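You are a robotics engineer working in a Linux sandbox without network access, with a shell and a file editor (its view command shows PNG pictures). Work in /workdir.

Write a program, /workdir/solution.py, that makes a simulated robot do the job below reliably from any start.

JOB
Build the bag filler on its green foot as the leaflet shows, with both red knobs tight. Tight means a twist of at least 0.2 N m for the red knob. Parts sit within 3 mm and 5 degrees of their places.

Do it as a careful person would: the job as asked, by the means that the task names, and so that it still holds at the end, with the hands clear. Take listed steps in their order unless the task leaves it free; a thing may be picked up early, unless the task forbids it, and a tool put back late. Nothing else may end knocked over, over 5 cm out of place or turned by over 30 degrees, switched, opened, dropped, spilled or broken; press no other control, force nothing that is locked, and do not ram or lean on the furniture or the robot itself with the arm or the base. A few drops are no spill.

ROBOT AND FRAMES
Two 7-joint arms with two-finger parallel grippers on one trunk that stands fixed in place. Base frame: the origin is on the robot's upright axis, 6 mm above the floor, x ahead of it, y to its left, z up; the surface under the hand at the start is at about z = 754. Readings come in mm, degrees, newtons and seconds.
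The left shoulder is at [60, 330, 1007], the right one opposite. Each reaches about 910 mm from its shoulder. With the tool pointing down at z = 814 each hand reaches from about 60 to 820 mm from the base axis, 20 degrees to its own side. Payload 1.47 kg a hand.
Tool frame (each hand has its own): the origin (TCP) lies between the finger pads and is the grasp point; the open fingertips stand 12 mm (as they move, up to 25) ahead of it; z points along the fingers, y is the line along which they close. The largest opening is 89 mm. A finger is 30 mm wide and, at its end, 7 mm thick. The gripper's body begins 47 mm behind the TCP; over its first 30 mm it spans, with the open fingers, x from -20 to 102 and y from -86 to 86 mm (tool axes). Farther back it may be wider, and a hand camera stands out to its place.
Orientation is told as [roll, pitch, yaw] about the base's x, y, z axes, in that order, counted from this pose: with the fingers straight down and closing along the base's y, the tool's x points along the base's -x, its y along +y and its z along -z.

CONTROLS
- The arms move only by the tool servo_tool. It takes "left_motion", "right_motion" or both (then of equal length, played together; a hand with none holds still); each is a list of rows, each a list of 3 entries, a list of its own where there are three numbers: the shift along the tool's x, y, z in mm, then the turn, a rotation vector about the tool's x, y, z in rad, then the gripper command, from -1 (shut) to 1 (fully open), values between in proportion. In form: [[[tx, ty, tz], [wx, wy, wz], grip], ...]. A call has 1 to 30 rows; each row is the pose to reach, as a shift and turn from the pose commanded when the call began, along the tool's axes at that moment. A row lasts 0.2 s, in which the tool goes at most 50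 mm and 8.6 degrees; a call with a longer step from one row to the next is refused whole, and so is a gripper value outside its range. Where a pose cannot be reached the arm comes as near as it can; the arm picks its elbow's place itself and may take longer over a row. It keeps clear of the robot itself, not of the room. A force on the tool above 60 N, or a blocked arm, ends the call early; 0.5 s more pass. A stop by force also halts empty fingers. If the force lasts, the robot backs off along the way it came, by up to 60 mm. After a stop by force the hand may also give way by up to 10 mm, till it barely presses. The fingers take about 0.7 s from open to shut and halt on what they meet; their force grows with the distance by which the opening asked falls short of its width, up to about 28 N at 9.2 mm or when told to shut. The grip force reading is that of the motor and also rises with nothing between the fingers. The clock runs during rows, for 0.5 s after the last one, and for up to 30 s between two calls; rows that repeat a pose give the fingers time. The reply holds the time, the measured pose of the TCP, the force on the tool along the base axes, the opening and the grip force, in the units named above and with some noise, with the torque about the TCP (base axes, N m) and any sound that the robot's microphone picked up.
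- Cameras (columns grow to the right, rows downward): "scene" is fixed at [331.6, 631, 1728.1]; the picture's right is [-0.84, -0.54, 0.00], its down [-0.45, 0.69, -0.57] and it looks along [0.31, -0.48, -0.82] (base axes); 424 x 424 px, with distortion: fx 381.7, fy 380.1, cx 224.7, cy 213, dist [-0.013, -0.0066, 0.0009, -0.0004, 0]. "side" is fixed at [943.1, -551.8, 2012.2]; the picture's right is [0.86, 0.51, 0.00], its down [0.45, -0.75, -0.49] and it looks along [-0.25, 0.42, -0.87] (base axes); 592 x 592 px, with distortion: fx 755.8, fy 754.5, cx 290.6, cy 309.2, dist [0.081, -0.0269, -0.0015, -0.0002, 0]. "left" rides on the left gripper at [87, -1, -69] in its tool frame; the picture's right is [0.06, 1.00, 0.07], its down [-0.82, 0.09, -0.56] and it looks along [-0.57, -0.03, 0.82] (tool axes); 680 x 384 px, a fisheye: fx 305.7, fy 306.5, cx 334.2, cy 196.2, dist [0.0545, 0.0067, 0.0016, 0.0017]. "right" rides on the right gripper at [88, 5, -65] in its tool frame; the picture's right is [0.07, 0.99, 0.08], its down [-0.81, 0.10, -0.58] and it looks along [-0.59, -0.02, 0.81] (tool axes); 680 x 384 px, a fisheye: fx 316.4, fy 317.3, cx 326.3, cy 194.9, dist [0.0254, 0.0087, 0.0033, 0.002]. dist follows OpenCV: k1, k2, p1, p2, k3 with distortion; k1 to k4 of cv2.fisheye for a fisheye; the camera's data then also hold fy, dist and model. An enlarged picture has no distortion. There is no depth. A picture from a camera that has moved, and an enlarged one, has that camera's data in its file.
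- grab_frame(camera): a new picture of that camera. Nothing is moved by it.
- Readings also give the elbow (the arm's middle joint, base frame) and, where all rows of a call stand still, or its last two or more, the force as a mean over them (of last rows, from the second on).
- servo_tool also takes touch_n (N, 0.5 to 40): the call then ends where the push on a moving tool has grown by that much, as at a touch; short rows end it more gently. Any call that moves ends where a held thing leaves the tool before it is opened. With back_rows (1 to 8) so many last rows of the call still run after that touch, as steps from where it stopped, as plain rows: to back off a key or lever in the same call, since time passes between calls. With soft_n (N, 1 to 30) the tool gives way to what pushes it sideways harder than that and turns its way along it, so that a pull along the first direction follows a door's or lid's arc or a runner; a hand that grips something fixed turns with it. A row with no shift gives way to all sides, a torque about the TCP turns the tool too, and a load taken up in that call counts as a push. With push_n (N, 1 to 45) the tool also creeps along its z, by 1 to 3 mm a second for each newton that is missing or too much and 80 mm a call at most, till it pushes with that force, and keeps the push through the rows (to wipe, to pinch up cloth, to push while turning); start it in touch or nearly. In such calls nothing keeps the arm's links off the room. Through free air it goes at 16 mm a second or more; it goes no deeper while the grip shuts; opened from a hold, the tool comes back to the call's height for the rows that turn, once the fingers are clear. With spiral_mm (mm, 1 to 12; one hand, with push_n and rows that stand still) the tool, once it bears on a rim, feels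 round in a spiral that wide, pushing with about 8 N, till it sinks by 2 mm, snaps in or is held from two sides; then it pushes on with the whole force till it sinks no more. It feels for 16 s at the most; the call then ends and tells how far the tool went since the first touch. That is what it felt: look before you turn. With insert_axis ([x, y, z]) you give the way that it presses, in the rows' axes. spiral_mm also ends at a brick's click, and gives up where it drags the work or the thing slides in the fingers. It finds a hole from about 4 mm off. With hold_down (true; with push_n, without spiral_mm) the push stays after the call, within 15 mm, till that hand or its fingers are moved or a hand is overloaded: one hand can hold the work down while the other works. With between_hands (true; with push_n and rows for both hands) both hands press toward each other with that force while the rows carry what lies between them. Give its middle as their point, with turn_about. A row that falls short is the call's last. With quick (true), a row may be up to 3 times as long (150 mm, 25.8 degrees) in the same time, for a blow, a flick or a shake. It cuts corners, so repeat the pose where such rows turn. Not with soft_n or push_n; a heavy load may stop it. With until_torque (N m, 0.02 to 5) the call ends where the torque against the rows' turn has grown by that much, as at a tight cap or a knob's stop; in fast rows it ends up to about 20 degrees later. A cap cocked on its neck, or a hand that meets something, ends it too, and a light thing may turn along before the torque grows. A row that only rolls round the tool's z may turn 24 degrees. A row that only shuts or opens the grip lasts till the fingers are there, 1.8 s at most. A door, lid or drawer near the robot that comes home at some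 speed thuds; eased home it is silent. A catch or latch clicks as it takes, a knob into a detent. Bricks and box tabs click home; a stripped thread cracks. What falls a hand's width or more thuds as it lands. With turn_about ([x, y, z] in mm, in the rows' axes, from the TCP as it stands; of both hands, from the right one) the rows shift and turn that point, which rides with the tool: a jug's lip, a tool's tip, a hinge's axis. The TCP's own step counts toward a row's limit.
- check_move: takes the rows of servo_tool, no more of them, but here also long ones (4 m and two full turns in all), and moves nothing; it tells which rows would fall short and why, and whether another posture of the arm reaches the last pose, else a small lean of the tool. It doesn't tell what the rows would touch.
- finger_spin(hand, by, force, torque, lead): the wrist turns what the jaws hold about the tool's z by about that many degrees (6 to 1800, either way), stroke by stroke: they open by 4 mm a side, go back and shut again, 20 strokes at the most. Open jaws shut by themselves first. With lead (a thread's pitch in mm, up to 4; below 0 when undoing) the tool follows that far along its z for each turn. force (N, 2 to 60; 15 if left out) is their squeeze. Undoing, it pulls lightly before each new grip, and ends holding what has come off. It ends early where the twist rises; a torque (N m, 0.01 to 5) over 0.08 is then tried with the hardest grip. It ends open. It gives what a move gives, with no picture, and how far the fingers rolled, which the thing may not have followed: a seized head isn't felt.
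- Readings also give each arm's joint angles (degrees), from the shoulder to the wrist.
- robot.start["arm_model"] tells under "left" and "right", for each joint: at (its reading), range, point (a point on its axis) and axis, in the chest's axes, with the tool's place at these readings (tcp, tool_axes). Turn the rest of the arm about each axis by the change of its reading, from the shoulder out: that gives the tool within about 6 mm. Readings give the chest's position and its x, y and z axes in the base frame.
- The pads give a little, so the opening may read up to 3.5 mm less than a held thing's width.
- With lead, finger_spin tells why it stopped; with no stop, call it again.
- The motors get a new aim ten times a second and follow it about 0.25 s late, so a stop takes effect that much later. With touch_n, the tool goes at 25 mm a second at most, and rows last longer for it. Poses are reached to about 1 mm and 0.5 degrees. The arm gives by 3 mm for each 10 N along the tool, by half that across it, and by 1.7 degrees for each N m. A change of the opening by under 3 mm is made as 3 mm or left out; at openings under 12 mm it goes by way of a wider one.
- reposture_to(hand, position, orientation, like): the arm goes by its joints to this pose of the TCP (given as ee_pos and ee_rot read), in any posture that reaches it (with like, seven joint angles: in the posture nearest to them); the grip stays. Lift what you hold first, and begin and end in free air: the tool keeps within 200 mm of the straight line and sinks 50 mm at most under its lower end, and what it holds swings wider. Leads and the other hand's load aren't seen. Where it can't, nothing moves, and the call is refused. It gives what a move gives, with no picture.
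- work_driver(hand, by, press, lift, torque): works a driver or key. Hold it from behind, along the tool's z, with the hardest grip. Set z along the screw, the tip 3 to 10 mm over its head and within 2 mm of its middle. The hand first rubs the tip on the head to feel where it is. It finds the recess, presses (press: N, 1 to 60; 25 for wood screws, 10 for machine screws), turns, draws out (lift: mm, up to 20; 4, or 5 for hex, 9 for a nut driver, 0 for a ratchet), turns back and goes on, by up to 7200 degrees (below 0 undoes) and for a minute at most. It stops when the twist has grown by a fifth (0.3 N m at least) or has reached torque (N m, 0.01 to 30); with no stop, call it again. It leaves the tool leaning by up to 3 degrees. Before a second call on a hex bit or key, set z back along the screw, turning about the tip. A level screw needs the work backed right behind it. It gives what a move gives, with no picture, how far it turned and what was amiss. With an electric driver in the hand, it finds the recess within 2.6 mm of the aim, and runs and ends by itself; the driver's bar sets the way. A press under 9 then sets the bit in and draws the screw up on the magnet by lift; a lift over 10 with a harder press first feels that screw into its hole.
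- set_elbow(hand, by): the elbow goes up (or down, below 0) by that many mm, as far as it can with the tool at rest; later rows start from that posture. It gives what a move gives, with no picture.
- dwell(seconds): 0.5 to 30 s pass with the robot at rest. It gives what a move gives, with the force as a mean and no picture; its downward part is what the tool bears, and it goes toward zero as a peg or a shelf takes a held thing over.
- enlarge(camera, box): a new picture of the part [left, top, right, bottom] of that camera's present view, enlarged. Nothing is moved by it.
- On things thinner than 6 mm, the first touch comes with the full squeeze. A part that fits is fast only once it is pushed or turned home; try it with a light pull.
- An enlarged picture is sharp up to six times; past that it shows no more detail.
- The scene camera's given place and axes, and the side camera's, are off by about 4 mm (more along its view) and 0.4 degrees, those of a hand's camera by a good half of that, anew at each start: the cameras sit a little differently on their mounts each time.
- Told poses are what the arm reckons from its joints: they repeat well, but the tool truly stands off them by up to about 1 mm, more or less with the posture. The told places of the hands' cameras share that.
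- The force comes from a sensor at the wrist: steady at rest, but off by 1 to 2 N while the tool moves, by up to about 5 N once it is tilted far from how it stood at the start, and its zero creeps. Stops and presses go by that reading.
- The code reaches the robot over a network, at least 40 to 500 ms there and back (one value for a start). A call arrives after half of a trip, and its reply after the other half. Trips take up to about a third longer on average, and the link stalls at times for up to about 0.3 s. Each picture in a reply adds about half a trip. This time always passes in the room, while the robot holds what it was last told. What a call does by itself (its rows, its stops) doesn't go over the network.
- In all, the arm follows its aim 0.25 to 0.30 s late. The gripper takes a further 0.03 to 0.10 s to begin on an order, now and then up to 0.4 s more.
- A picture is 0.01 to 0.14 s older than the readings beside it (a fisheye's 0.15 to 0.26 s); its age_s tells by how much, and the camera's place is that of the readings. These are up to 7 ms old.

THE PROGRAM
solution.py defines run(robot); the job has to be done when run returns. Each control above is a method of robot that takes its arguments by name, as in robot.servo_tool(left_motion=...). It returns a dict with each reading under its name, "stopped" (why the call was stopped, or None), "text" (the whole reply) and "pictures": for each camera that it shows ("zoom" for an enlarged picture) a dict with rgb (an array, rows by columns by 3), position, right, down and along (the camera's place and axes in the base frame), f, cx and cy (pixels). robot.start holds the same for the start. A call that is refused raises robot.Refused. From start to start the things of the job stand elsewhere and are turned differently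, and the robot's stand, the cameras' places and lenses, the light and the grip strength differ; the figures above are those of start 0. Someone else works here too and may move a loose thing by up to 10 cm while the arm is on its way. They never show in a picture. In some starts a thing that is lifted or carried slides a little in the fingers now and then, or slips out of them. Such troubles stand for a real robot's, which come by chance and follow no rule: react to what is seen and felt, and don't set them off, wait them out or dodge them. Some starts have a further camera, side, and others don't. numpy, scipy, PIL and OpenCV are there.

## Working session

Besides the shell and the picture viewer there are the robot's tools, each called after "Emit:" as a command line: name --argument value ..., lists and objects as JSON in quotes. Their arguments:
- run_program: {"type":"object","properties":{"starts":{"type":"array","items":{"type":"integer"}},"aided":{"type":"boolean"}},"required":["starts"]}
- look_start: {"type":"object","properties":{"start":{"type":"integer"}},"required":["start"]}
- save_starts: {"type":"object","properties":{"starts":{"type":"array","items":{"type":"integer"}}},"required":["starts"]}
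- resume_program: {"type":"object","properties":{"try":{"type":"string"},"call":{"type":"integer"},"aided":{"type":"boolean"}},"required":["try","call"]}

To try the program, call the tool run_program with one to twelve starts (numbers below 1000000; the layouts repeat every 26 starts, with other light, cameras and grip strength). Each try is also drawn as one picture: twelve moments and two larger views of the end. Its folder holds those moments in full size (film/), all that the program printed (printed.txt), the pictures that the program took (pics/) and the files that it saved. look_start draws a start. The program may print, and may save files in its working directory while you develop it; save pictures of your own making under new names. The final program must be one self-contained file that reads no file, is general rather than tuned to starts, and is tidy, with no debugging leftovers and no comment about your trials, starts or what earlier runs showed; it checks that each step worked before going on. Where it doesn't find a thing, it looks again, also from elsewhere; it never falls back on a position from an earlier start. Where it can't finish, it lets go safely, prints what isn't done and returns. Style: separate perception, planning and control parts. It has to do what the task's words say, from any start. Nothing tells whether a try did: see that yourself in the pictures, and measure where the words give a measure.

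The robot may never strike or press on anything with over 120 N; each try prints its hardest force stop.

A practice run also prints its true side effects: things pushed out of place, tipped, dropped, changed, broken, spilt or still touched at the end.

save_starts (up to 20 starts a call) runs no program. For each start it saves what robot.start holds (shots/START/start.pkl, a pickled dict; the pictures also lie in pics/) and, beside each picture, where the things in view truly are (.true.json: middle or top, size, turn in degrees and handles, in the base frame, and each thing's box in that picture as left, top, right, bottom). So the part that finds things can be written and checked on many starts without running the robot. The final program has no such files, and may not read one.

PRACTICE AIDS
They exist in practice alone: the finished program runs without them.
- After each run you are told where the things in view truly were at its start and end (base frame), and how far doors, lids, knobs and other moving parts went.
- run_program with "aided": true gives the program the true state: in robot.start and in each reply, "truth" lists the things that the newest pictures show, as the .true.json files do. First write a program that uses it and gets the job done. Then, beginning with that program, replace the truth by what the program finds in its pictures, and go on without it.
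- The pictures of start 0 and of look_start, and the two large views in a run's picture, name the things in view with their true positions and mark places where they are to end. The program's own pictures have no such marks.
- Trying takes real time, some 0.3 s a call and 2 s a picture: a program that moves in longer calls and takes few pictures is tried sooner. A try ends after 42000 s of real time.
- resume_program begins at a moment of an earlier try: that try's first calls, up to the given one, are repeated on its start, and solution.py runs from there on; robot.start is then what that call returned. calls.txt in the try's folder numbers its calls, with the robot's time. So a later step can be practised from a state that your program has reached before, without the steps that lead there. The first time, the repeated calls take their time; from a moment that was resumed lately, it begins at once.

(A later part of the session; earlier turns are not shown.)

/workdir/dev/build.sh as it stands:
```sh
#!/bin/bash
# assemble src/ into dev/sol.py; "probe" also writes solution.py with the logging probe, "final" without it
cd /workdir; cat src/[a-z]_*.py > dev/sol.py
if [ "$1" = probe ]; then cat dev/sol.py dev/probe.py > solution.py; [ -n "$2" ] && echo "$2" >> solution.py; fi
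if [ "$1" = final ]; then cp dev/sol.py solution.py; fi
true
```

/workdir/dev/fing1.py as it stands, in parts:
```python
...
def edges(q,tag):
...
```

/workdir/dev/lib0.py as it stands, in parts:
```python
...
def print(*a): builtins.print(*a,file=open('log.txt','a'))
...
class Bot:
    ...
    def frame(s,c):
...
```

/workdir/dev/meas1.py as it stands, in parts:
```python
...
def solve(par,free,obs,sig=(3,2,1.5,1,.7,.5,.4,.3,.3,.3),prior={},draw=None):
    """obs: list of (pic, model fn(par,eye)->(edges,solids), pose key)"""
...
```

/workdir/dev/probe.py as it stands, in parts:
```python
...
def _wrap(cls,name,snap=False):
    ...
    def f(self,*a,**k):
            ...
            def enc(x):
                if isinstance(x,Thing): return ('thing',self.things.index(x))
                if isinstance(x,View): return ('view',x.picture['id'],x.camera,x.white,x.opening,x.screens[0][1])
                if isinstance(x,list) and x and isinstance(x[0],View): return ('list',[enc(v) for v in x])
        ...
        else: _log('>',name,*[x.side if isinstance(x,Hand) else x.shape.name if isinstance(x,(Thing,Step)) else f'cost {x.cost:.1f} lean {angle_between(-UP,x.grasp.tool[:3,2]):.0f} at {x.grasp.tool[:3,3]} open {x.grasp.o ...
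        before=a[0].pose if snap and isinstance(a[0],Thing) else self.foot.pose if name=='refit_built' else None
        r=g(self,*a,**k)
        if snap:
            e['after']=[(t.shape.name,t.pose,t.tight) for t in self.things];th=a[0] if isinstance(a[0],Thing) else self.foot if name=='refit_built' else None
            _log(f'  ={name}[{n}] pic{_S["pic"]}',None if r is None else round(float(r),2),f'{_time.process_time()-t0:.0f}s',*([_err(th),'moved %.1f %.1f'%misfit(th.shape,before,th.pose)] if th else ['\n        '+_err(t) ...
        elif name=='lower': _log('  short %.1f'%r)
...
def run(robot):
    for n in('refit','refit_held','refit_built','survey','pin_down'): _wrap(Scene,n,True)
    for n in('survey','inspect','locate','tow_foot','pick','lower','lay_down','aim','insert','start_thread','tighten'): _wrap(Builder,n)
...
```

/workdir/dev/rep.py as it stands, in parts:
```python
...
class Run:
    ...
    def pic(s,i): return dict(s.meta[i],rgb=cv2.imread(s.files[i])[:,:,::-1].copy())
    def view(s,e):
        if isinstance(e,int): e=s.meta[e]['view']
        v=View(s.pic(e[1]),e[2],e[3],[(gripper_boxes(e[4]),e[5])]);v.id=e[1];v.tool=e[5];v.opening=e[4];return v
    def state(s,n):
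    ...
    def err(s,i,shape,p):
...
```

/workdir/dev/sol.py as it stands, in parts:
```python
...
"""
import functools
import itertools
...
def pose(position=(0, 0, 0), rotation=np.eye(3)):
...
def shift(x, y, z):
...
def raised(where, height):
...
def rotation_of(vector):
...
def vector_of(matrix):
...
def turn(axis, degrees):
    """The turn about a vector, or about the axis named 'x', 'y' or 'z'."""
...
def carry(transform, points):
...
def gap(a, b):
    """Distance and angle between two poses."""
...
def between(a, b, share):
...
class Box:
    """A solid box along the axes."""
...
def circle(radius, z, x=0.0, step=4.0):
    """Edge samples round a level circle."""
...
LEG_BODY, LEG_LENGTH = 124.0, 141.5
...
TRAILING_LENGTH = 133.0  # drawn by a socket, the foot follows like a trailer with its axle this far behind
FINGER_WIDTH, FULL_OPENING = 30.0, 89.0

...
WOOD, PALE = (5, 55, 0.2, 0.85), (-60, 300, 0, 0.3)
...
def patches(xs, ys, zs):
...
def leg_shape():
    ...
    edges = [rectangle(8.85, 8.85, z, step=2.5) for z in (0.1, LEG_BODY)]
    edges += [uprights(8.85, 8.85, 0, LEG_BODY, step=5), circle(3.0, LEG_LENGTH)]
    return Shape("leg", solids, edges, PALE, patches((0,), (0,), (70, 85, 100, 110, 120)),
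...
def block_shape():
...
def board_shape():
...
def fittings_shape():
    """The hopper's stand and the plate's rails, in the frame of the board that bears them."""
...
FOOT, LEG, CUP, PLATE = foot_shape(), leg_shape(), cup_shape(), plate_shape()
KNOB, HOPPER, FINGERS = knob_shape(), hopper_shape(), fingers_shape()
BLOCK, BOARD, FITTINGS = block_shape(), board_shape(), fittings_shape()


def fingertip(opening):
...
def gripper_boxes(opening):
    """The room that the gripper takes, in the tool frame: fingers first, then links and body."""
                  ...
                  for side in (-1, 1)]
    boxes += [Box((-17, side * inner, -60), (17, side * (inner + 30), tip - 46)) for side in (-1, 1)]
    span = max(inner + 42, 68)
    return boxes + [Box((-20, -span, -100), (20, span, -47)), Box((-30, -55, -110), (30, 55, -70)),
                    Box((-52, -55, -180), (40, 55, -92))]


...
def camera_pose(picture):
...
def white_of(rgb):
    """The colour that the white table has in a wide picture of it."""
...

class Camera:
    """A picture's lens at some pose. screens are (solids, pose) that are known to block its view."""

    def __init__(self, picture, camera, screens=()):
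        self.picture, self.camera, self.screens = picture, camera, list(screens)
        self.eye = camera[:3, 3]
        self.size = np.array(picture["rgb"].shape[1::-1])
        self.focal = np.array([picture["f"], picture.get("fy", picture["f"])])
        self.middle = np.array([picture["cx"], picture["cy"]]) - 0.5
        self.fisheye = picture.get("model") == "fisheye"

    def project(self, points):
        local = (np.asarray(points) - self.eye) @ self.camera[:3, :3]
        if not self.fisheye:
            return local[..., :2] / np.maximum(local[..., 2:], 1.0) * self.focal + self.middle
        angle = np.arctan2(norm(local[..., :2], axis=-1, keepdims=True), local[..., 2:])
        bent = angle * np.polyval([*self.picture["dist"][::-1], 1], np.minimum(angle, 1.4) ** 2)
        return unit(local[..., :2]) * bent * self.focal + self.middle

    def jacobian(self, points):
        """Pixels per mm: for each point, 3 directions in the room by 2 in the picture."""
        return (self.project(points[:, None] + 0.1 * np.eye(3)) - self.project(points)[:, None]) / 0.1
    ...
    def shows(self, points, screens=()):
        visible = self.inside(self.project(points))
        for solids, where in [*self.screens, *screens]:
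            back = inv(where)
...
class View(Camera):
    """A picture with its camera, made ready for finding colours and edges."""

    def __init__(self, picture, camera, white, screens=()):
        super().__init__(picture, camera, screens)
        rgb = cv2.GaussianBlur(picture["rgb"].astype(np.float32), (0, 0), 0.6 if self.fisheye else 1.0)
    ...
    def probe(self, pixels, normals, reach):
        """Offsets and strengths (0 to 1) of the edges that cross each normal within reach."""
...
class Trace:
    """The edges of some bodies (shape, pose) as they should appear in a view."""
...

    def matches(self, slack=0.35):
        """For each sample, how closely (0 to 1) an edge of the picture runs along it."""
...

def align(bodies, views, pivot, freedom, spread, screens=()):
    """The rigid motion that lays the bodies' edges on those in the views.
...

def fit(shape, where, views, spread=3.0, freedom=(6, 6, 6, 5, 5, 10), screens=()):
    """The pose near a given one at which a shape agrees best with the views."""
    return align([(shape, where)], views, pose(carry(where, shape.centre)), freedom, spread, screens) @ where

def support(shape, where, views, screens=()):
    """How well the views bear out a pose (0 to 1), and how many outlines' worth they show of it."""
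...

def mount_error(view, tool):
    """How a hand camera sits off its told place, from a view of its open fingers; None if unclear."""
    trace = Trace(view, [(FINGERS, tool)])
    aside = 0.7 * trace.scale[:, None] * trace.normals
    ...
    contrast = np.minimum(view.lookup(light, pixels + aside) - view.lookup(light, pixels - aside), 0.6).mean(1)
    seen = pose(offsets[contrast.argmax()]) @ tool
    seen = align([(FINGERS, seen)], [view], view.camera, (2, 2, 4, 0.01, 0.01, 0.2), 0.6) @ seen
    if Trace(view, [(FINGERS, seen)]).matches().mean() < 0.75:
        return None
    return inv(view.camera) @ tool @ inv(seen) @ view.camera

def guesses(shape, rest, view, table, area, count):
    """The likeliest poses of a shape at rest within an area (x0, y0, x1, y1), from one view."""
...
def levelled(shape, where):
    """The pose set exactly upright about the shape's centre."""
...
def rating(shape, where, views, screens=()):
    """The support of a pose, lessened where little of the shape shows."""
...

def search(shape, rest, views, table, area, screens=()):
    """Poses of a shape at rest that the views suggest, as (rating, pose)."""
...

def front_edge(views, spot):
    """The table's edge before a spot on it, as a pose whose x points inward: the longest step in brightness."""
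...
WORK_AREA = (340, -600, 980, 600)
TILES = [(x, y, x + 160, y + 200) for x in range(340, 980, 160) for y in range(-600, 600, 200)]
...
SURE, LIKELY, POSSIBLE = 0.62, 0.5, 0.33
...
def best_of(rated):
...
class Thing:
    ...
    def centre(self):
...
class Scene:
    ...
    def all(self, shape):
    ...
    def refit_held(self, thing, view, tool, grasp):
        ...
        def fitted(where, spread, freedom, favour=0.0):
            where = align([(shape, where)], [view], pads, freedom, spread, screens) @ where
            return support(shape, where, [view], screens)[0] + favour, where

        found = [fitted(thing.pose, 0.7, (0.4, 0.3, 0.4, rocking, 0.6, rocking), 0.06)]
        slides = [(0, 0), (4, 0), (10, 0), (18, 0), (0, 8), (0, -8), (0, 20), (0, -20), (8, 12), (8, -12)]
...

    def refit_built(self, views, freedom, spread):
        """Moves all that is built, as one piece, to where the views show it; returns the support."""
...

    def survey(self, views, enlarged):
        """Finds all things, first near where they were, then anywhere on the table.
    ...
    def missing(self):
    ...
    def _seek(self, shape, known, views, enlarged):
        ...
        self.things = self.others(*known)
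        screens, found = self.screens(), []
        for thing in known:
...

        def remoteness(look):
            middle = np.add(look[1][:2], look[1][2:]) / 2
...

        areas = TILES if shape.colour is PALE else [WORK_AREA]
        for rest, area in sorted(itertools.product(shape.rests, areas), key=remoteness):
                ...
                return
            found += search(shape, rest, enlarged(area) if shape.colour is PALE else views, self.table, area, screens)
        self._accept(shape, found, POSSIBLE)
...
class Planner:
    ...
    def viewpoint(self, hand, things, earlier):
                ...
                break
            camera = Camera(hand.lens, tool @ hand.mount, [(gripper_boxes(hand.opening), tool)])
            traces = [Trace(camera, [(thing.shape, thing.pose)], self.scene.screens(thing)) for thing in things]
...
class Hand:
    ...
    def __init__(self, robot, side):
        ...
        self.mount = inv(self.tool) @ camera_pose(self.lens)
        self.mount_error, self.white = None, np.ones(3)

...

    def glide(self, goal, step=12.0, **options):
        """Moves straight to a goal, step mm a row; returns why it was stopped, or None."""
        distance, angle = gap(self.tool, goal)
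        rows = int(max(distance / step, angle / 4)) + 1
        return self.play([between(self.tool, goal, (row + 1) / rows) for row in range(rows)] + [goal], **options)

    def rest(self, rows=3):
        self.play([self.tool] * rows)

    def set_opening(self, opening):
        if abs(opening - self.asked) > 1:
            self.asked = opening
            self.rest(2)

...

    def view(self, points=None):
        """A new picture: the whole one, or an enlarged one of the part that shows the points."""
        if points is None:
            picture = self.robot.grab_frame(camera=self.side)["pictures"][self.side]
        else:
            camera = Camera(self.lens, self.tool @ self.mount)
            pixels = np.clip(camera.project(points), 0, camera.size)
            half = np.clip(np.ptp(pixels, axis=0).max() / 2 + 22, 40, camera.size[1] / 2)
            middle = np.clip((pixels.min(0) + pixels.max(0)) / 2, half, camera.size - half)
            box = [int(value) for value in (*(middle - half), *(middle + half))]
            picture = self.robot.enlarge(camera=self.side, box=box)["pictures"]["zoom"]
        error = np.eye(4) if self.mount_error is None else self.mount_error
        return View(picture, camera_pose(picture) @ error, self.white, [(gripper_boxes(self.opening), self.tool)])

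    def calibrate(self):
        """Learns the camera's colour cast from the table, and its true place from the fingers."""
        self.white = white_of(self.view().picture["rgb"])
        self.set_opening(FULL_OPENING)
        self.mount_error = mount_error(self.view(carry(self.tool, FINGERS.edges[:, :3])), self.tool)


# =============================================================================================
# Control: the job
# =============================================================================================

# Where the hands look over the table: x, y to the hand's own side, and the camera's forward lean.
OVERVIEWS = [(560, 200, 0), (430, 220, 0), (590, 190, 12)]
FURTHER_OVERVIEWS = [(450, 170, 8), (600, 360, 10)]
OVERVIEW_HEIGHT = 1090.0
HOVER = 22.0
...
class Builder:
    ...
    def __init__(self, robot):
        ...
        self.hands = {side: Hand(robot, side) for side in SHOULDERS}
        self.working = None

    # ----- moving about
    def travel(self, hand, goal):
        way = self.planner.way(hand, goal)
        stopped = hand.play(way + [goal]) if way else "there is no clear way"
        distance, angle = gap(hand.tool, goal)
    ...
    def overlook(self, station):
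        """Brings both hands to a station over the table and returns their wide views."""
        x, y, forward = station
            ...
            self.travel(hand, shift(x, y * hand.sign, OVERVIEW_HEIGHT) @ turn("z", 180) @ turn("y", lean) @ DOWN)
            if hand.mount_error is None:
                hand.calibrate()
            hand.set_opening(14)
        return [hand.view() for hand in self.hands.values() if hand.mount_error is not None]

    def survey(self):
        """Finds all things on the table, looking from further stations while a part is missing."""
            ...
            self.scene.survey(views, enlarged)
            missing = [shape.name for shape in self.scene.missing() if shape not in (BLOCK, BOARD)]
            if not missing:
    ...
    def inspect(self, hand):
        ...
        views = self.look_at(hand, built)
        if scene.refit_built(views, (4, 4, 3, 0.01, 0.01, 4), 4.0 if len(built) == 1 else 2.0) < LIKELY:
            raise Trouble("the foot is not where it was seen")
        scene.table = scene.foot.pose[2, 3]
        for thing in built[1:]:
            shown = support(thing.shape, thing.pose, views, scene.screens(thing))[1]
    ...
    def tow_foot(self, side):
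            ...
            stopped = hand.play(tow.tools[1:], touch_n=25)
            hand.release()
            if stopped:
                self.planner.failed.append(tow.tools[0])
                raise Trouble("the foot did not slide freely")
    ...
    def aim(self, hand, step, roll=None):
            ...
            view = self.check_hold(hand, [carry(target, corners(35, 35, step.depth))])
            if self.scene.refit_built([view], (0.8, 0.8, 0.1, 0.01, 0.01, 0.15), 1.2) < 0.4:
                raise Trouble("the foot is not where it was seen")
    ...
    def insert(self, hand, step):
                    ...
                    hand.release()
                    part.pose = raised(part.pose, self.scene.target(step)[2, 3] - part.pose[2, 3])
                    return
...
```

View /workdir/dev/z.jpg

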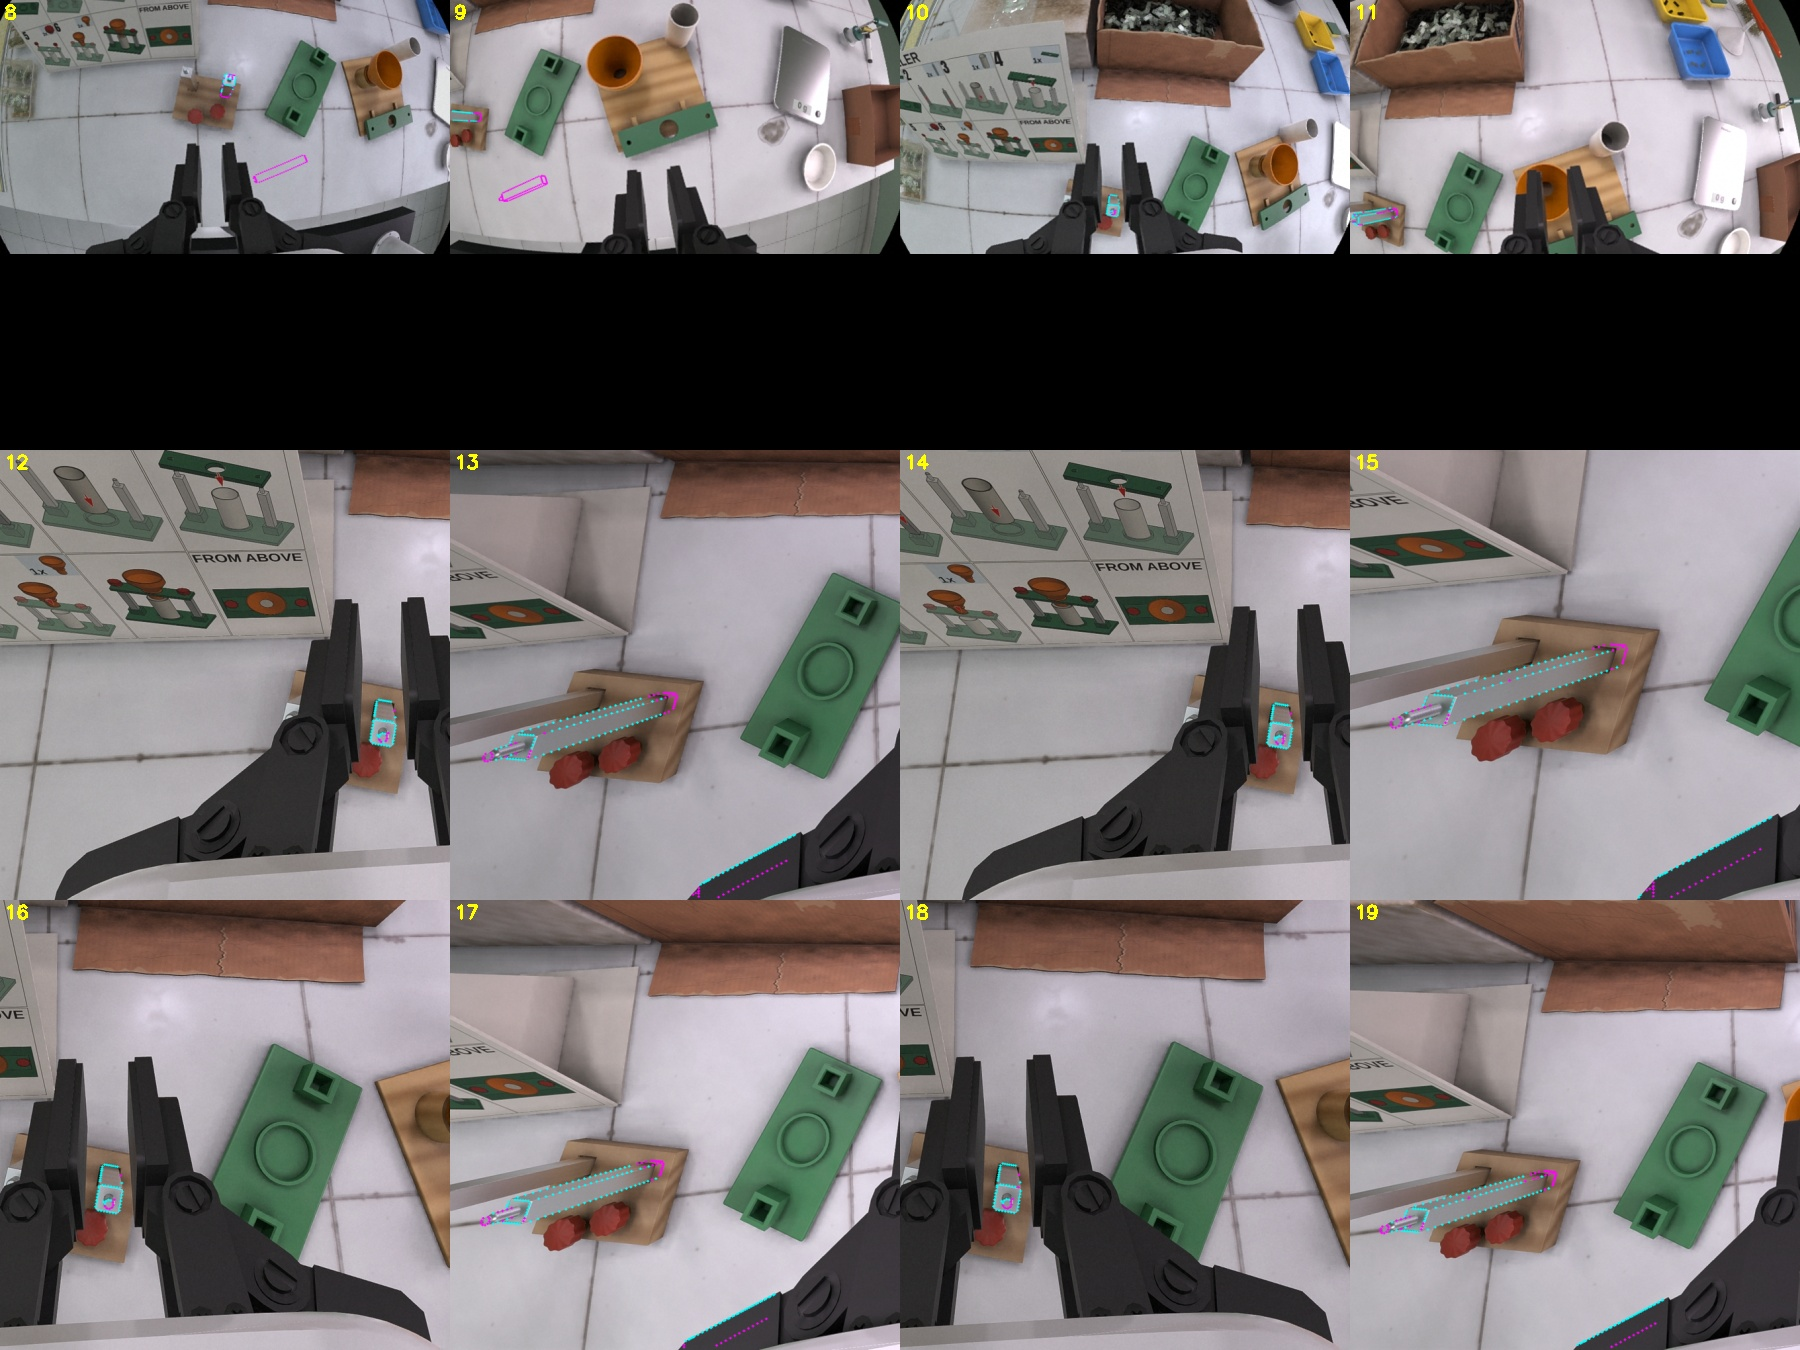

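```bash
cd /workdir/dev && cat > w5.py <<'EOF'
from rep import *
R=Run('010');ims=[]
for i in (2,8,9,36):
    v=R.view(i);im=v.picture['rgb'].copy();im=np.uint8(255*(im/255.)**.6)
    for k,b in enumerate(gripper_boxes(v.opening)[:7]):
        C=np.array(list(itertools.product(*zip(b.low,b.high))))
        for p,q in itertools.combinations(C,2):
            if (p!=q).sum()==1:
                u=v.project(carry(v.tool,np.linspace(p,q,12)));cv2.polylines(im,[np.int32(u)],False,[(255,0,0),(0,255,0),(0,0,255),(255,255,0)][k//2])
    ims.append(im[-384:])
cv2.imwrite('z.jpg',np.vstack([np.hstack(ims[:2]),np.hstack(ims[2:])])[:,:,::-1])
EOF
python w5.py
```

```text
(no output)
```

View /workdir/dev/z.jpg

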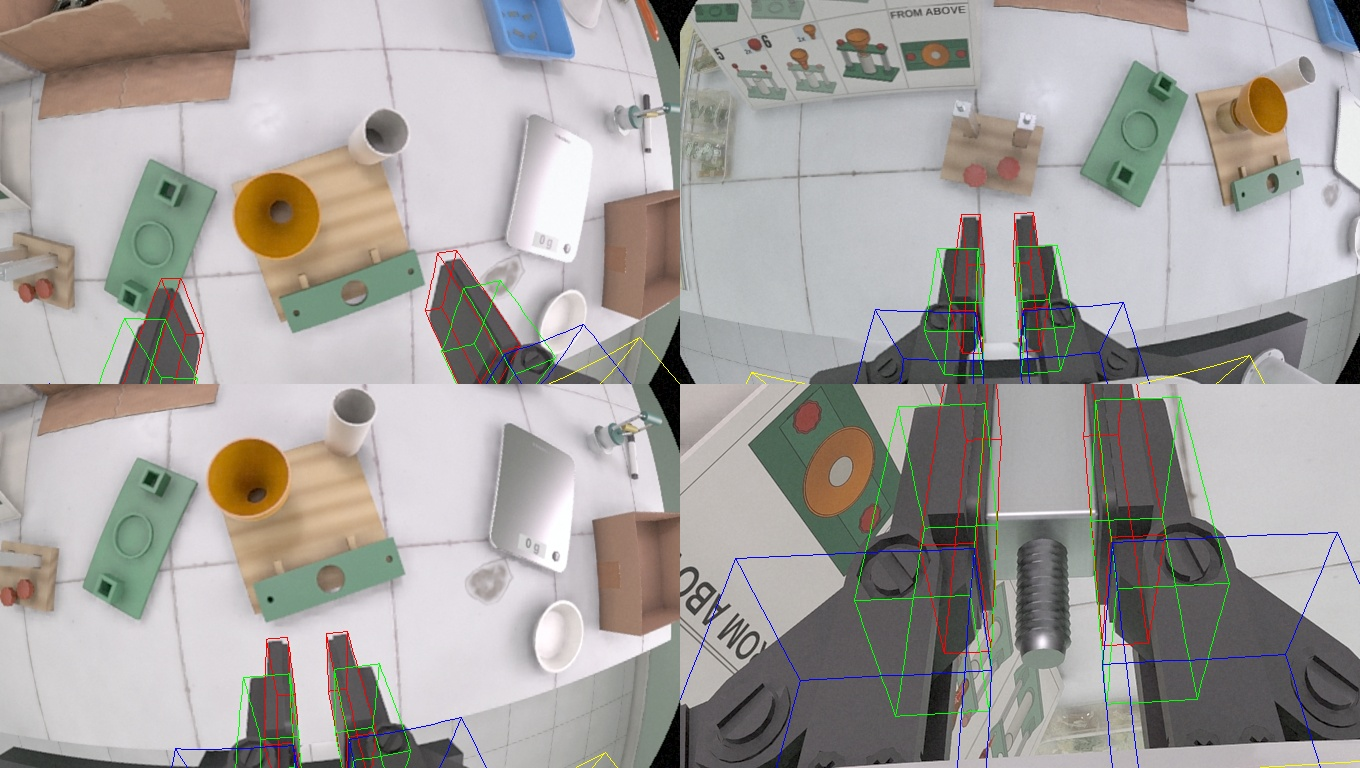

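```bash
cd /workdir && cat > dev/ed.py <<'EOF'
def sub(f,*pairs):
    p='/workdir/'+(f if '/' in f else [x for x in __import__('glob').glob('src/'+f+'_*.py',root_dir='/workdir')][0]);s=open(p).read()
    for a,b in zip(pairs[::2],pairs[1::2]):
        if isinstance(a,tuple):
            assert s.count(a[0])==1,(a[0],s.count(a[0]));i=s.index(a[0]);j=s.index(a[1],i+1) if a[1] else len(s);s=s[:i]+b+s[j:]
        else:
            assert s.count(a)==1,(a,s.count(a));s=s.replace(a,b)
    open(p,'w').write(s)
EOF
cat > /tmp/e.py <<'EOF'
import sys;sys.path.insert(0,'/workdir/dev')
from ed import sub
sub('a','import functools','import copy\nimport functools')
sub('b','circle(3.0, LEG_LENGTH)','circle(2.6, LEG_LENGTH)',
('    boxes += [Box((-17, side * inner, -60)','    return boxes + [Box((-20'),'''    span = max(inner + 42, 68)
    for outer, front in ((inner + 30, 46), (span, 62)):
        boxes += [Box((-17, side * inner, -60), (17, side * outer, tip - front)) for side in (-1, 1)]
''',
'FINGER_WIDTH, FULL_OPENING = 30.0, 89.0','FULL_OPENING = 89.0',
'BLOCK, BOARD, FITTINGS = block_shape(), board_shape(), fittings_shape()\n','''BLOCK, BOARD, FITTINGS = block_shape(), board_shape(), fittings_shape()
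BLOCK_HOLES = patches((-35, 35), (-25, 25), (6,))  # two of these, by which way round the block lies
''')
sub('c',('class Camera:','    def project'),'''class Camera:
    """A picture's lens at some pose, riding on a tool. gripper are the solids there that block its view."""

    def __init__(self, picture, camera, tool, gripper):
        self.picture, self.camera, self.tool, self.gripper = picture, camera, tool, gripper
        self.size = np.array(picture["rgb"].shape[1::-1])
        self.focal = np.array([picture["f"], picture.get("fy", picture["f"])])
        self.middle = np.array([picture["cx"], picture["cy"]]) - 0.5
        self.fisheye = picture.get("model") == "fisheye"

    @property
    def eye(self):
        return self.camera[:3, 3]

    def moved(self, motion):
        """The same with the camera moved on the tool, by a motion in the tool's frame."""
        result = copy.copy(self)
        result.camera = self.tool @ motion @ inv(self.tool) @ self.camera
        return result

''',
'[*self.screens, *screens]','[(self.gripper, self.tool), *screens]',
'''    def __init__(self, picture, camera, white, screens=()):
        super().__init__(picture, camera, screens)''','''    def __init__(self, picture, tool, gripper, white):
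        super().__init__(picture, camera_pose(picture), tool, gripper)''',
'    def matches(self, slack=0.35):','''    def rates(self, frame):
        """How far the samples move across their edges for shifts along a frame's axes and turns about them."""
        lever = np.cross(self.points - frame[:3, 3], self.gradient)
        return np.hstack([self.gradient @ frame[:3, :3], lever @ frame[:3, :3]])

    def matches(self, slack=0.35):''',
('def align(','def fit('),'''def adjust(bodies, views, pivot, freedom, spread, screens=(), sway=1e-3):
    """The motions of the bodies, and of the camera on its tool, that lay their edges on those in the views.

    freedom tells how far the bodies are expected to be off, along (mm) and about (degrees) the axes
    of the pose pivot, and sway the same of the camera. Edges are first sought about spread mm
    away, then ever closer.
    """
    stiffness = np.diag(1 / np.r_[freedom[:3], np.radians(freedom[3:]), [sway] * 3, np.radians([sway] * 3)] ** 2)
    state, motion, correction = np.zeros(12), np.eye(4), np.eye(4)
    for width in [*np.geomspace(spread, 0.25, 2 + int(3 * np.log(spread / 0.25))), 0.2]:
        probes = []
        for view in views:
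            trace = Trace(view.moved(correction), [(shape, motion @ where) for shape, where in bodies], screens)
            if len(trace.points) > 5:
                sigma = np.clip(width * trace.scale, 0.8, 30)[:, None]
                rows = np.hstack([trace.rates(pivot @ pose(state[:3])), -trace.rates(view.tool)])
                probes.append((rows, sigma, *view.probe(trace.pixels, trace.normals, int(2.5 * sigma.max()) + 1)))
        step = np.zeros(12)
        for _ in range(4):
            matrix, vector = stiffness.copy(), -stiffness @ state
            for rows, sigma, offsets, strengths in probes:
                weights = strengths * np.exp(-0.5 * ((offsets - (rows @ step)[:, None]) / sigma) ** 2)
                total = weights.sum(1) + 1e-9
                trust = total / (total + 0.1) / (4 * sigma[:, 0] ** 2)
                matrix += rows.T @ (rows * trust[:, None])
                vector += rows.T @ (trust * (weights * offsets).sum(1) / total)
            step = np.linalg.solve(matrix, vector)
        state += step
        motion, correction = [pose(part[:3], rotation_of(part[3:])) for part in (state[:6], state[6:])]
        motion = pivot @ motion @ inv(pivot)
    return motion, correction


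''',
'return align([(shape, where)], views, pose(carry(where, shape.centre)), freedom, spread, screens) @ where','return adjust([(shape, where)], views, pose(carry(where, shape.centre)), freedom, spread, screens)[0] @ where',
'def mount_error(view, tool):','def mount_error(view):',
'trace = Trace(view, [(FINGERS, tool)])','trace = Trace(view, [(FINGERS, view.tool)])',
'contrast.argmax()]) @ tool','contrast.argmax()]) @ view.tool',
'align([(FINGERS, seen)], [view], view.camera, (2, 2, 4, 0.01, 0.01, 0.2), 0.6) @ seen','adjust([(FINGERS, seen)], [view], view.camera, (2, 2, 4, 0.01, 0.01, 0.2), 0.6)[0] @ seen',
'return inv(view.camera) @ tool @ inv(seen) @ view.camera','return inv(seen) @ view.tool',
('def search(','def front_edge'),'''def search(shape, rest, views, table, area, screens=(), witnesses=()):
    """Poses of a shape at rest that the views suggest, as (rating, pose); witnesses are further views."""
    found, everything = [], [*views, *witnesses]
    for view in views:
        for where in guesses(shape, rest, view, table, area, 4):
            where = fit(shape, where, [view], 3.0, screens=screens)
            if support(shape, where, [view], screens)[0] >= 0.4:
                where = fit(shape, where, everything, 4.0, screens=screens)
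                found.append((rating(shape, where, everything, screens), where))
    return found


''')
sub('d','where = align([(shape, where)], [view], pads, freedom, spread, screens) @ where','where = adjust([(shape, where)], [view], pads, freedom, spread, screens)[0] @ where',
'rocking, 0.6, rocking), 0.06)]','rocking, 0.6, rocking), 0.1)]',
('    def refit_built(','    def survey('),'''    def refit_foot(self, views):
        """Moves the foot, with what is on it, to where one hand's views show it.

        Returns the correction that they suggest for the camera's place, or None if they don't show the foot.
        """
        foot, built, screens = self.foot, self.built(), self.screens(self.foot)
        found = []
        for spread in (1.5, 4.0):
            motion, correction = adjust([(FOOT, foot.pose)], views, pose(foot.centre), (4, 4, 0.5, 0.01, 0.01, 4),
                                        spread, screens, sway=0.2)
            score = rating(FOOT, motion @ foot.pose, [view.moved(correction) for view in views], screens)
            found.append((score, motion, correction))
        score, motion, correction = best_of(found)
        if score < LIKELY:
            return None
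        for thing in built:
            thing.pose = motion @ thing.pose
        self.table = foot.pose[2, 3]
        return correction

    def refit_built(self, view):
        """Moves all that is built a little, as one piece, to where a view shows it; returns the support."""
        built = self.built()
        bodies, screens = [(thing.shape, thing.pose) for thing in built], self.screens(*built)
        motion = adjust(bodies, [view], pose(self.foot.centre), (0.8, 0.8, 0.1, 0.01, 0.01, 0.15), 1.2, screens)[0]
        for thing in built:
            thing.pose = motion @ thing.pose
        matches = Trace(view, [(thing.shape, thing.pose) for thing in built], screens).matches()
        return (matches.sum() + 10 * SURE) / (len(matches) + 10)

''',
('        screens, found = self.screens(), []','        def remoteness'),'''        screens, found, pale = self.screens(), [], shape.colour is PALE
        seeds = [(thing.pose, thing) for thing in known]
        seeds += [(block.pose @ pose(hole), block) for block in self.all(BLOCK) for hole in BLOCK_HOLES if shape is LEG]
        for where, mark in seeds:
            near = views + (enlarged((*(mark.centre[:2] - 25), *(mark.centre[:2] + 25))) if pale else [])
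            where = fit(shape, where, near, 2.0, (3, 3, 3, 1, 1, 3), screens)
            found.append((rating(shape, where, near, screens) + 0.1, where))

''',
'areas = TILES if shape.colour is PALE else [WORK_AREA]','areas = TILES if pale else [WORK_AREA]',
'            found += search(shape, rest, enlarged(area) if shape.colour is PALE else views, self.table, area, screens)',
'''            sources, witnesses = (enlarged(area), views) if pale else (views, [])
            found += search(shape, rest, sources, self.table, area, screens, witnesses)''')
sub('e','Camera(hand.lens, tool @ hand.mount, [(gripper_boxes(hand.opening), tool)])','Camera(hand.lens, tool @ hand.mount, tool, gripper_boxes(hand.opening))')
sub('f',('    def glide(','    def rest('),'''    def glide(self, goal, step=12.0, **options):
        """Moves straight to a goal, step mm a row; returns why it was stopped, or None.

        The wrist sticks over very small turns, so a shift of the load's lower end stands in for those.
        """
        if gap(self.tool, goal)[1] < 0.5:
            end = self.hold[:3, 3] if self.load else np.zeros(3)
            goal = pose(carry(goal, end) - carry(self.tool, end)) @ self.tool
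        distance, angle = gap(self.tool, goal)
        rows = int(max(distance / step, angle / 4)) + 1
        return self.play([between(self.tool, goal, (row + 1) / rows) for row in range(rows)] + [goal], **options)

''',
'    def view(self, points=None):','    def picture(self, points=None):',
('        if points is None:\n            picture =','\n\n# ====='),'''        if points is None:
            return self.robot.grab_frame(camera=self.side)["pictures"][self.side]
        camera = Camera(self.lens, self.tool @ self.mount, self.tool, [])
        pixels = np.clip(camera.project(points), 0, camera.size)
        half = np.clip(np.ptp(pixels, axis=0).max() / 2 + 22, 40, camera.size[1] / 2)
        middle = np.clip((pixels.min(0) + pixels.max(0)) / 2, half, camera.size - half)
        box = [int(value) for value in (*(middle - half), *(middle + half))]
        return self.robot.enlarge(camera=self.side, box=box)["pictures"]["zoom"]

    def view(self, points=None):
        """A new picture as a view. Edges right beside the pads are left out, as they mirror them."""
        return View(self.picture(points), self.tool, gripper_boxes(self.opening - 2.5), self.white).moved(self.mount_error)

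    def calibrate(self):
        """Learns the camera's colour cast from the table, and its true place from the fingers."""
        self.white = white_of(self.picture()["rgb"])
        self.set_opening(FULL_OPENING)
        fingers = self.picture(carry(self.tool, FINGERS.edges[:, :3]))
        error = mount_error(View(fingers, self.tool, [], self.white))
        if error is not None:
            self.mount_error, self.calibrated = error, True
''',
'self.mount_error, self.white = None, np.ones(3)','self.mount_error, self.white, self.calibrated = np.eye(4), np.ones(3), False',
('# Where the hands look over','OVERVIEW_HEIGHT ='),'''# Pairs of a far and a near station from which the hands look over the table:
# x, y to the hand's own side, and the camera's forward lean.
OVERVIEWS = [((565, 200, 2), (440, 220, 0)), ((600, 340, 10), (440, 170, 8))]
''',
'if hand.mount_error is None:','if not hand.calibrated:',
'''        return [hand.view() for hand in self.hands.values() if hand.mount_error is not None]''',
'''        self.station = station''',
'"""Brings both hands to a station over the table and returns their wide views."""','"""Brings both hands to a station over the table."""',
('    def survey(self):','            missing = ['),'''    def overviews(self, station, points=None):
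        if station != self.station:
            self.overlook(station)
        return [hand.view(points) for hand in self.hands.values()]

    def survey(self):
        """Finds all things on the table, looking from further stations while a part is missing."""
        for far, near in OVERVIEWS:

            @functools.lru_cache(maxsize=8)
            def enlarged(area):
                points = patches((area[0] - 40, area[2] + 40), (area[1] - 40, area[3] + 40), self.scene.table + np.r_[0, 120])
                return self.overviews(near if area[0] < 600 else far, points)

            self.scene.survey(self.overviews(far) + self.overviews(near), enlarged)
''',
'        self.working = None\n','        self.working = self.station = None\n',
'        way = self.planner.way(hand, goal)\n','        way, self.station = self.planner.way(hand, goal), None\n',
('        if scene.refit_built(views, (4','        for thing in built[1:]'),'''        correction = scene.refit_foot(views)
        if correction is None:
            raise Trouble("the foot is not where it was seen")
        hand.mount_error, views = correction @ hand.mount_error, [view.moved(correction) for view in views]
''',
'''            hand.release()
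            if stopped:''','''            hand.release()
            foot.pose = levelled(FOOT, foot.pose)
            if stopped:''',
'self.scene.refit_built([view], (0.8, 0.8, 0.1, 0.01, 0.01, 0.15), 1.2)','self.scene.refit_built(view)',
'''                    part.pose = raised(part.pose, self.scene.target(step)[2, 3] - part.pose[2, 3])''',
'''                    part.pose = min(equivalents(part.shape, self.scene.target(step)), key=lambda same: gap(same, part.pose)[1])''')
sub('dev/probe.py',"x.opening,x.screens[0][1])","x.opening,x.tool)",
"self.foot.pose if name=='refit_built'","self.foot.pose if name in('refit_built','refit_foot')",
"self.foot if name=='refit_built'","self.foot if name in('refit_built','refit_foot')",
"None if r is None else round(float(r),2)","None if r is None else f'{rating(FOOT,self.foot.pose,[v.moved(r) for v in a[0]],self.screens(self.foot)):.2f} cam {r[:3,3]} {10*np.degrees(vector_of(r))}' if name=='refit_foot' else round(float(r),2)",
"'refit_built','survey'","'refit_built','refit_foot','survey'")
sub('dev/rep.py',"v=View(s.pic(e[1]),e[2],e[3],[(gripper_boxes(e[4]),e[5])]);","v=View(s.pic(e[1]),e[5],gripper_boxes(e[4]-2.5),e[3]);v.camera=e[2];")
EOF
python /tmp/e.py && dev/build.sh probe "MOST_TROUBLES=1" && cd dev && python t3.py | tail -32 | cut -c1-200; cat > w6.py <<'EOF'
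from rep import *
np.set_printoptions(legacy='1.25')
R=Run('010')
for n in (1,2,10,12):
    sc,a,e=R.state(n);sc.foot.pose=levelled(FOOT,sc.foot.pose);c=sc.refit_foot(a[0])
    print(n,c[:3,3],np.degrees(vector_of(c)),R.err(a[0][0].id,FOOT,sc.foot.pose),rating(FOOT,sc.foot.pose,[v.moved(c) for v in a[0]],sc.screens(sc.foot)))
    if n==1: C=c
for n in (6,7,9):
    sc,(th,v,tool,g),e=R.state(n)
    if n==6: H=inv(tool)@th.pose
    for fall,sw in ((0,0),(2,0),(5,0),(12,0),(0,3),(0,-6),(4,10),(-3,0)):
        pads=tool@shift(0,0,12);th.pose=raised(pads@turn('y',sw)@inv(pads)@tool@H,fall)
        r=sc.refit_held(th,v.moved(C),tool,g);d=inv(tool@H)@th.pose
        print(n,fall,sw,round(r,2),d[:3,3],np.degrees(vector_of(d)))
EOF
python w6.py
```

```text
0: tow r190/2 foot [543.  -0.] -1 | leg l 0 c0 | leg l 0 c0 | cup r 0 c0 | plate r 0 c3 | knob l 0 c3 | knob l 0 c3 | hopper r 0 c0 1s
1: tow l160/2 foot [561.  -2.] 22 | leg l 0 c0 | leg l 0 c0 | cup r 0 c0 | plate r 0 c1 | knob l 0 c3 | knob l 0 c3 | hopper r 0 c0 1s
2: tow l185/2 foot [468. -95.] -8 | leg l 0 c0 | leg l 0 c0 | cup r 0 c0 | plate r 0 c4 | knob r 0 c3 | knob l 0 c3 | hopper r 0 c0 2s
3: missing ['hopper board']
4: tow l275/3 foot [546. -26.] 19 | leg l 0 c0 | leg l 0 c0 | cup r 30 c4 | plate r 0 c1 | knob l 0 c3 | knob l 0 c3 | hopper r 0 c0 1s
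5: tow l135/2 foot [ 434. -123.] -15 | leg l 0 c0 | leg l 0 c0 | cup r 0 c0 | plate r 15 c7 | knob r 0 c3 | knob r 0 c3 | hopper r 0 c0 2s
6: missing ['hopper board']
7: tow l205/2 foot [ 449. -145.] 13 | leg l 0 c0 | leg l 0 c0 | cup r 0 c0 plate NONE | knob r 0 c3 | knob l 0 c3 | hopper r 0 c0 2s
8: missing ['hopper board']
9: tow l105/1 foot [578.  66.] 8 | leg l 0 c0 | leg l 0 c0 | cup r 0 c0 | plate l 0 c1 | knob l 0 c3 | knob l 0 c3 | hopper r 0 c0 1s
10: tow l130/2 foot [560.  40.] -6 | leg l 0 c0 | leg l 0 c0 | cup r 110 c13 RELAY | cup l 58 c7 | plate r 0 c1 | knob l 0 c3 | knob l 0 c3 | hopper r 0 c0 4s
11: missing ['hopper board']
12: missing ['leg block']
13: tow l35/1 foot [531.  20.] -29 | leg l 0 c0 | leg l 0 c0 | cup r 0 c0 | plate r 0 c1 | knob l 0 c3 | knob l 0 c3 | hopper r 0 c0 1s
14: tow l105/1 foot [513. -23.] -16 | leg l 0 c0 | leg l 0 c0 | cup r 0 c0 | plate r 0 c1 | knob r 0 c3 | knob l 0 c3 | hopper r 0 c0 1s
15: missing ['hopper board']
16: tow l130/2 foot [ 440. -140.] 2 | leg l 0 c0 | leg l 0 c0 | cup r 0 c0 | plate r 0 c1 | knob r 0 c3 | knob r 0 c3 | hopper r 50 c8 1s
17: missing ['hopper board']
18: tow l140/2 foot [547.   4.] -2 | leg l 0 c0 | leg l 0 c0 | cup r 0 c0 | plate r 0 c1 | knob l 0 c3 | knob l 0 c3 | hopper r 0 c0 1s
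19: tow l80/1 foot [554. -32.] 25 | leg l 0 c0 | leg l 0 c0 | cup r 0 c0 | plate r 0 c2 | knob l 0 c3 | knob l 0 c3 | hopper r 0 c0 1s
20: missing ['hopper board']
21: missing ['hopper board']
22: missing ['leg block', 'hopper board']
23: tow r230/5 foot [515. -31.] -32 | leg l 0 c0 | leg l 15 c1 | cup r 0 c0 | plate r 0 c1 | knob r 0 c3 | knob l 0 c3 | hopper r 0 c0 1s
24: tow l100/1 foot [584.  54.] 36 | leg l 0 c0 | leg l 0 c0 | cup r 45 c8 | plate r 0 c4 | knob l 0 c3 | knob l 0 c3 | hopper l 20 c6 1s
25: tow r90/1 foot [ 605. -174.] 14 | leg r 15 c1 | leg l 15 c1 | cup r 0 c0 | plate r 0 c4 | knob r 0 c3 | knob r 0 c3 | hopper r 0 c0 1s
1 [ 0.25 -0.04  0.  ] [0.12 0.19 0.  ] [ 0.32 -0.13 -0.1 ] 0.8282421719053203
2 [0.3  0.   0.24] [ 0.1  0.2 -0. ] [-0.17 -0.49 -0.41] 0.79363174901942
10 [ 0.08 -0.04 -0.17] [ 0.08  0.28 -0.  ] [-0.06 -0.9   0.12] 0.7972293384058402
12 [ 0.07 -0.03  0.  ] [ 0.08  0.3  -0.  ] [-0.08 -0.68 -0.24] 0.813562061515852
6 0 0 0.93 [-0.32  0.09 -0.41] [ 0.22  0.08 -0.06]
6 2 0 0.91 [ 0.34 -0.   -1.98] [ 0.17  0.4  -0.11]
6 5 0 0.91 [ 0.29  0.   -1.85] [ 0.17  0.34 -0.11]
6 12 0 0.91 [ 0.3   0.   -1.89] [ 0.17  0.35 -0.11]
6 0 3 0.91 [ 0.28 -0.   -1.83] [ 0.16  0.34 -0.11]
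6 0 -6 0.91 [ 0.22  0.01 -1.67] [ 0.17  0.25 -0.1 ]
6 4 10 0.9 [ 0.21  0.   -1.66] [ 0.17  0.25 -0.1 ]
6 -3 0 1.0 [ 0.27  0.01 -1.9 ] [ 0.17  0.27 -0.08]
7 0 0 0.89 [ 0.17  0.02 -0.45] [-0.   -0.23 -0.1 ]
7 2 0 0.81 [ 0.47  0.03 -1.23] [ 0.01  0.04 -0.1 ]
7 5 0 0.81 [ 0.42  0.02 -1.1 ] [ 0.01 -0.03 -0.1 ]
7 12 0 0.81 [ 0.4   0.02 -1.05] [ 0.   -0.05 -0.1 ]
7 0 3 0.81 [ 0.42  0.02 -1.1 ] [ 0.   -0.03 -0.1 ]
7 0 -6 0.81 [ 0.48  0.02 -1.25] [ 0.01  0.04 -0.1 ]
7 4 10 0.81 [ 0.48  0.02 -1.25] [ 0.01  0.04 -0.1 ]
7 -3 0 0.81 [ 0.47  0.02 -1.21] [ 0.01  0.02 -0.1 ]
9 0 0 0.89 [ 2.25  0.05 -1.04] [ 0.09 -1.1   0.02]
9 2 0 0.89 [ 2.21  0.05 -0.95] [ 0.09 -1.14  0.01]
9 5 0 0.91 [ 6.12  0.63 -1.26] [ 0.33 -2.54 -0.06]
9 12 0 0.89 [ 2.96  0.17 -0.64] [ 0.13 -1.66  0.01]
9 0 3 0.9 [ 6.59  0.59 -1.21] [ 0.32 -2.76 -0.05]
9 0 -6 0.91 [ 5.92  0.64 -1.44] [ 0.33 -2.33 -0.04]
9 4 10 0.91 [ 5.97  0.65 -1.06] [ 0.34 -2.61 -0.05]
9 -3 0 0.88 [ 2.42  0.01 -1.19] [ 0.07 -1.07  0.02]
```

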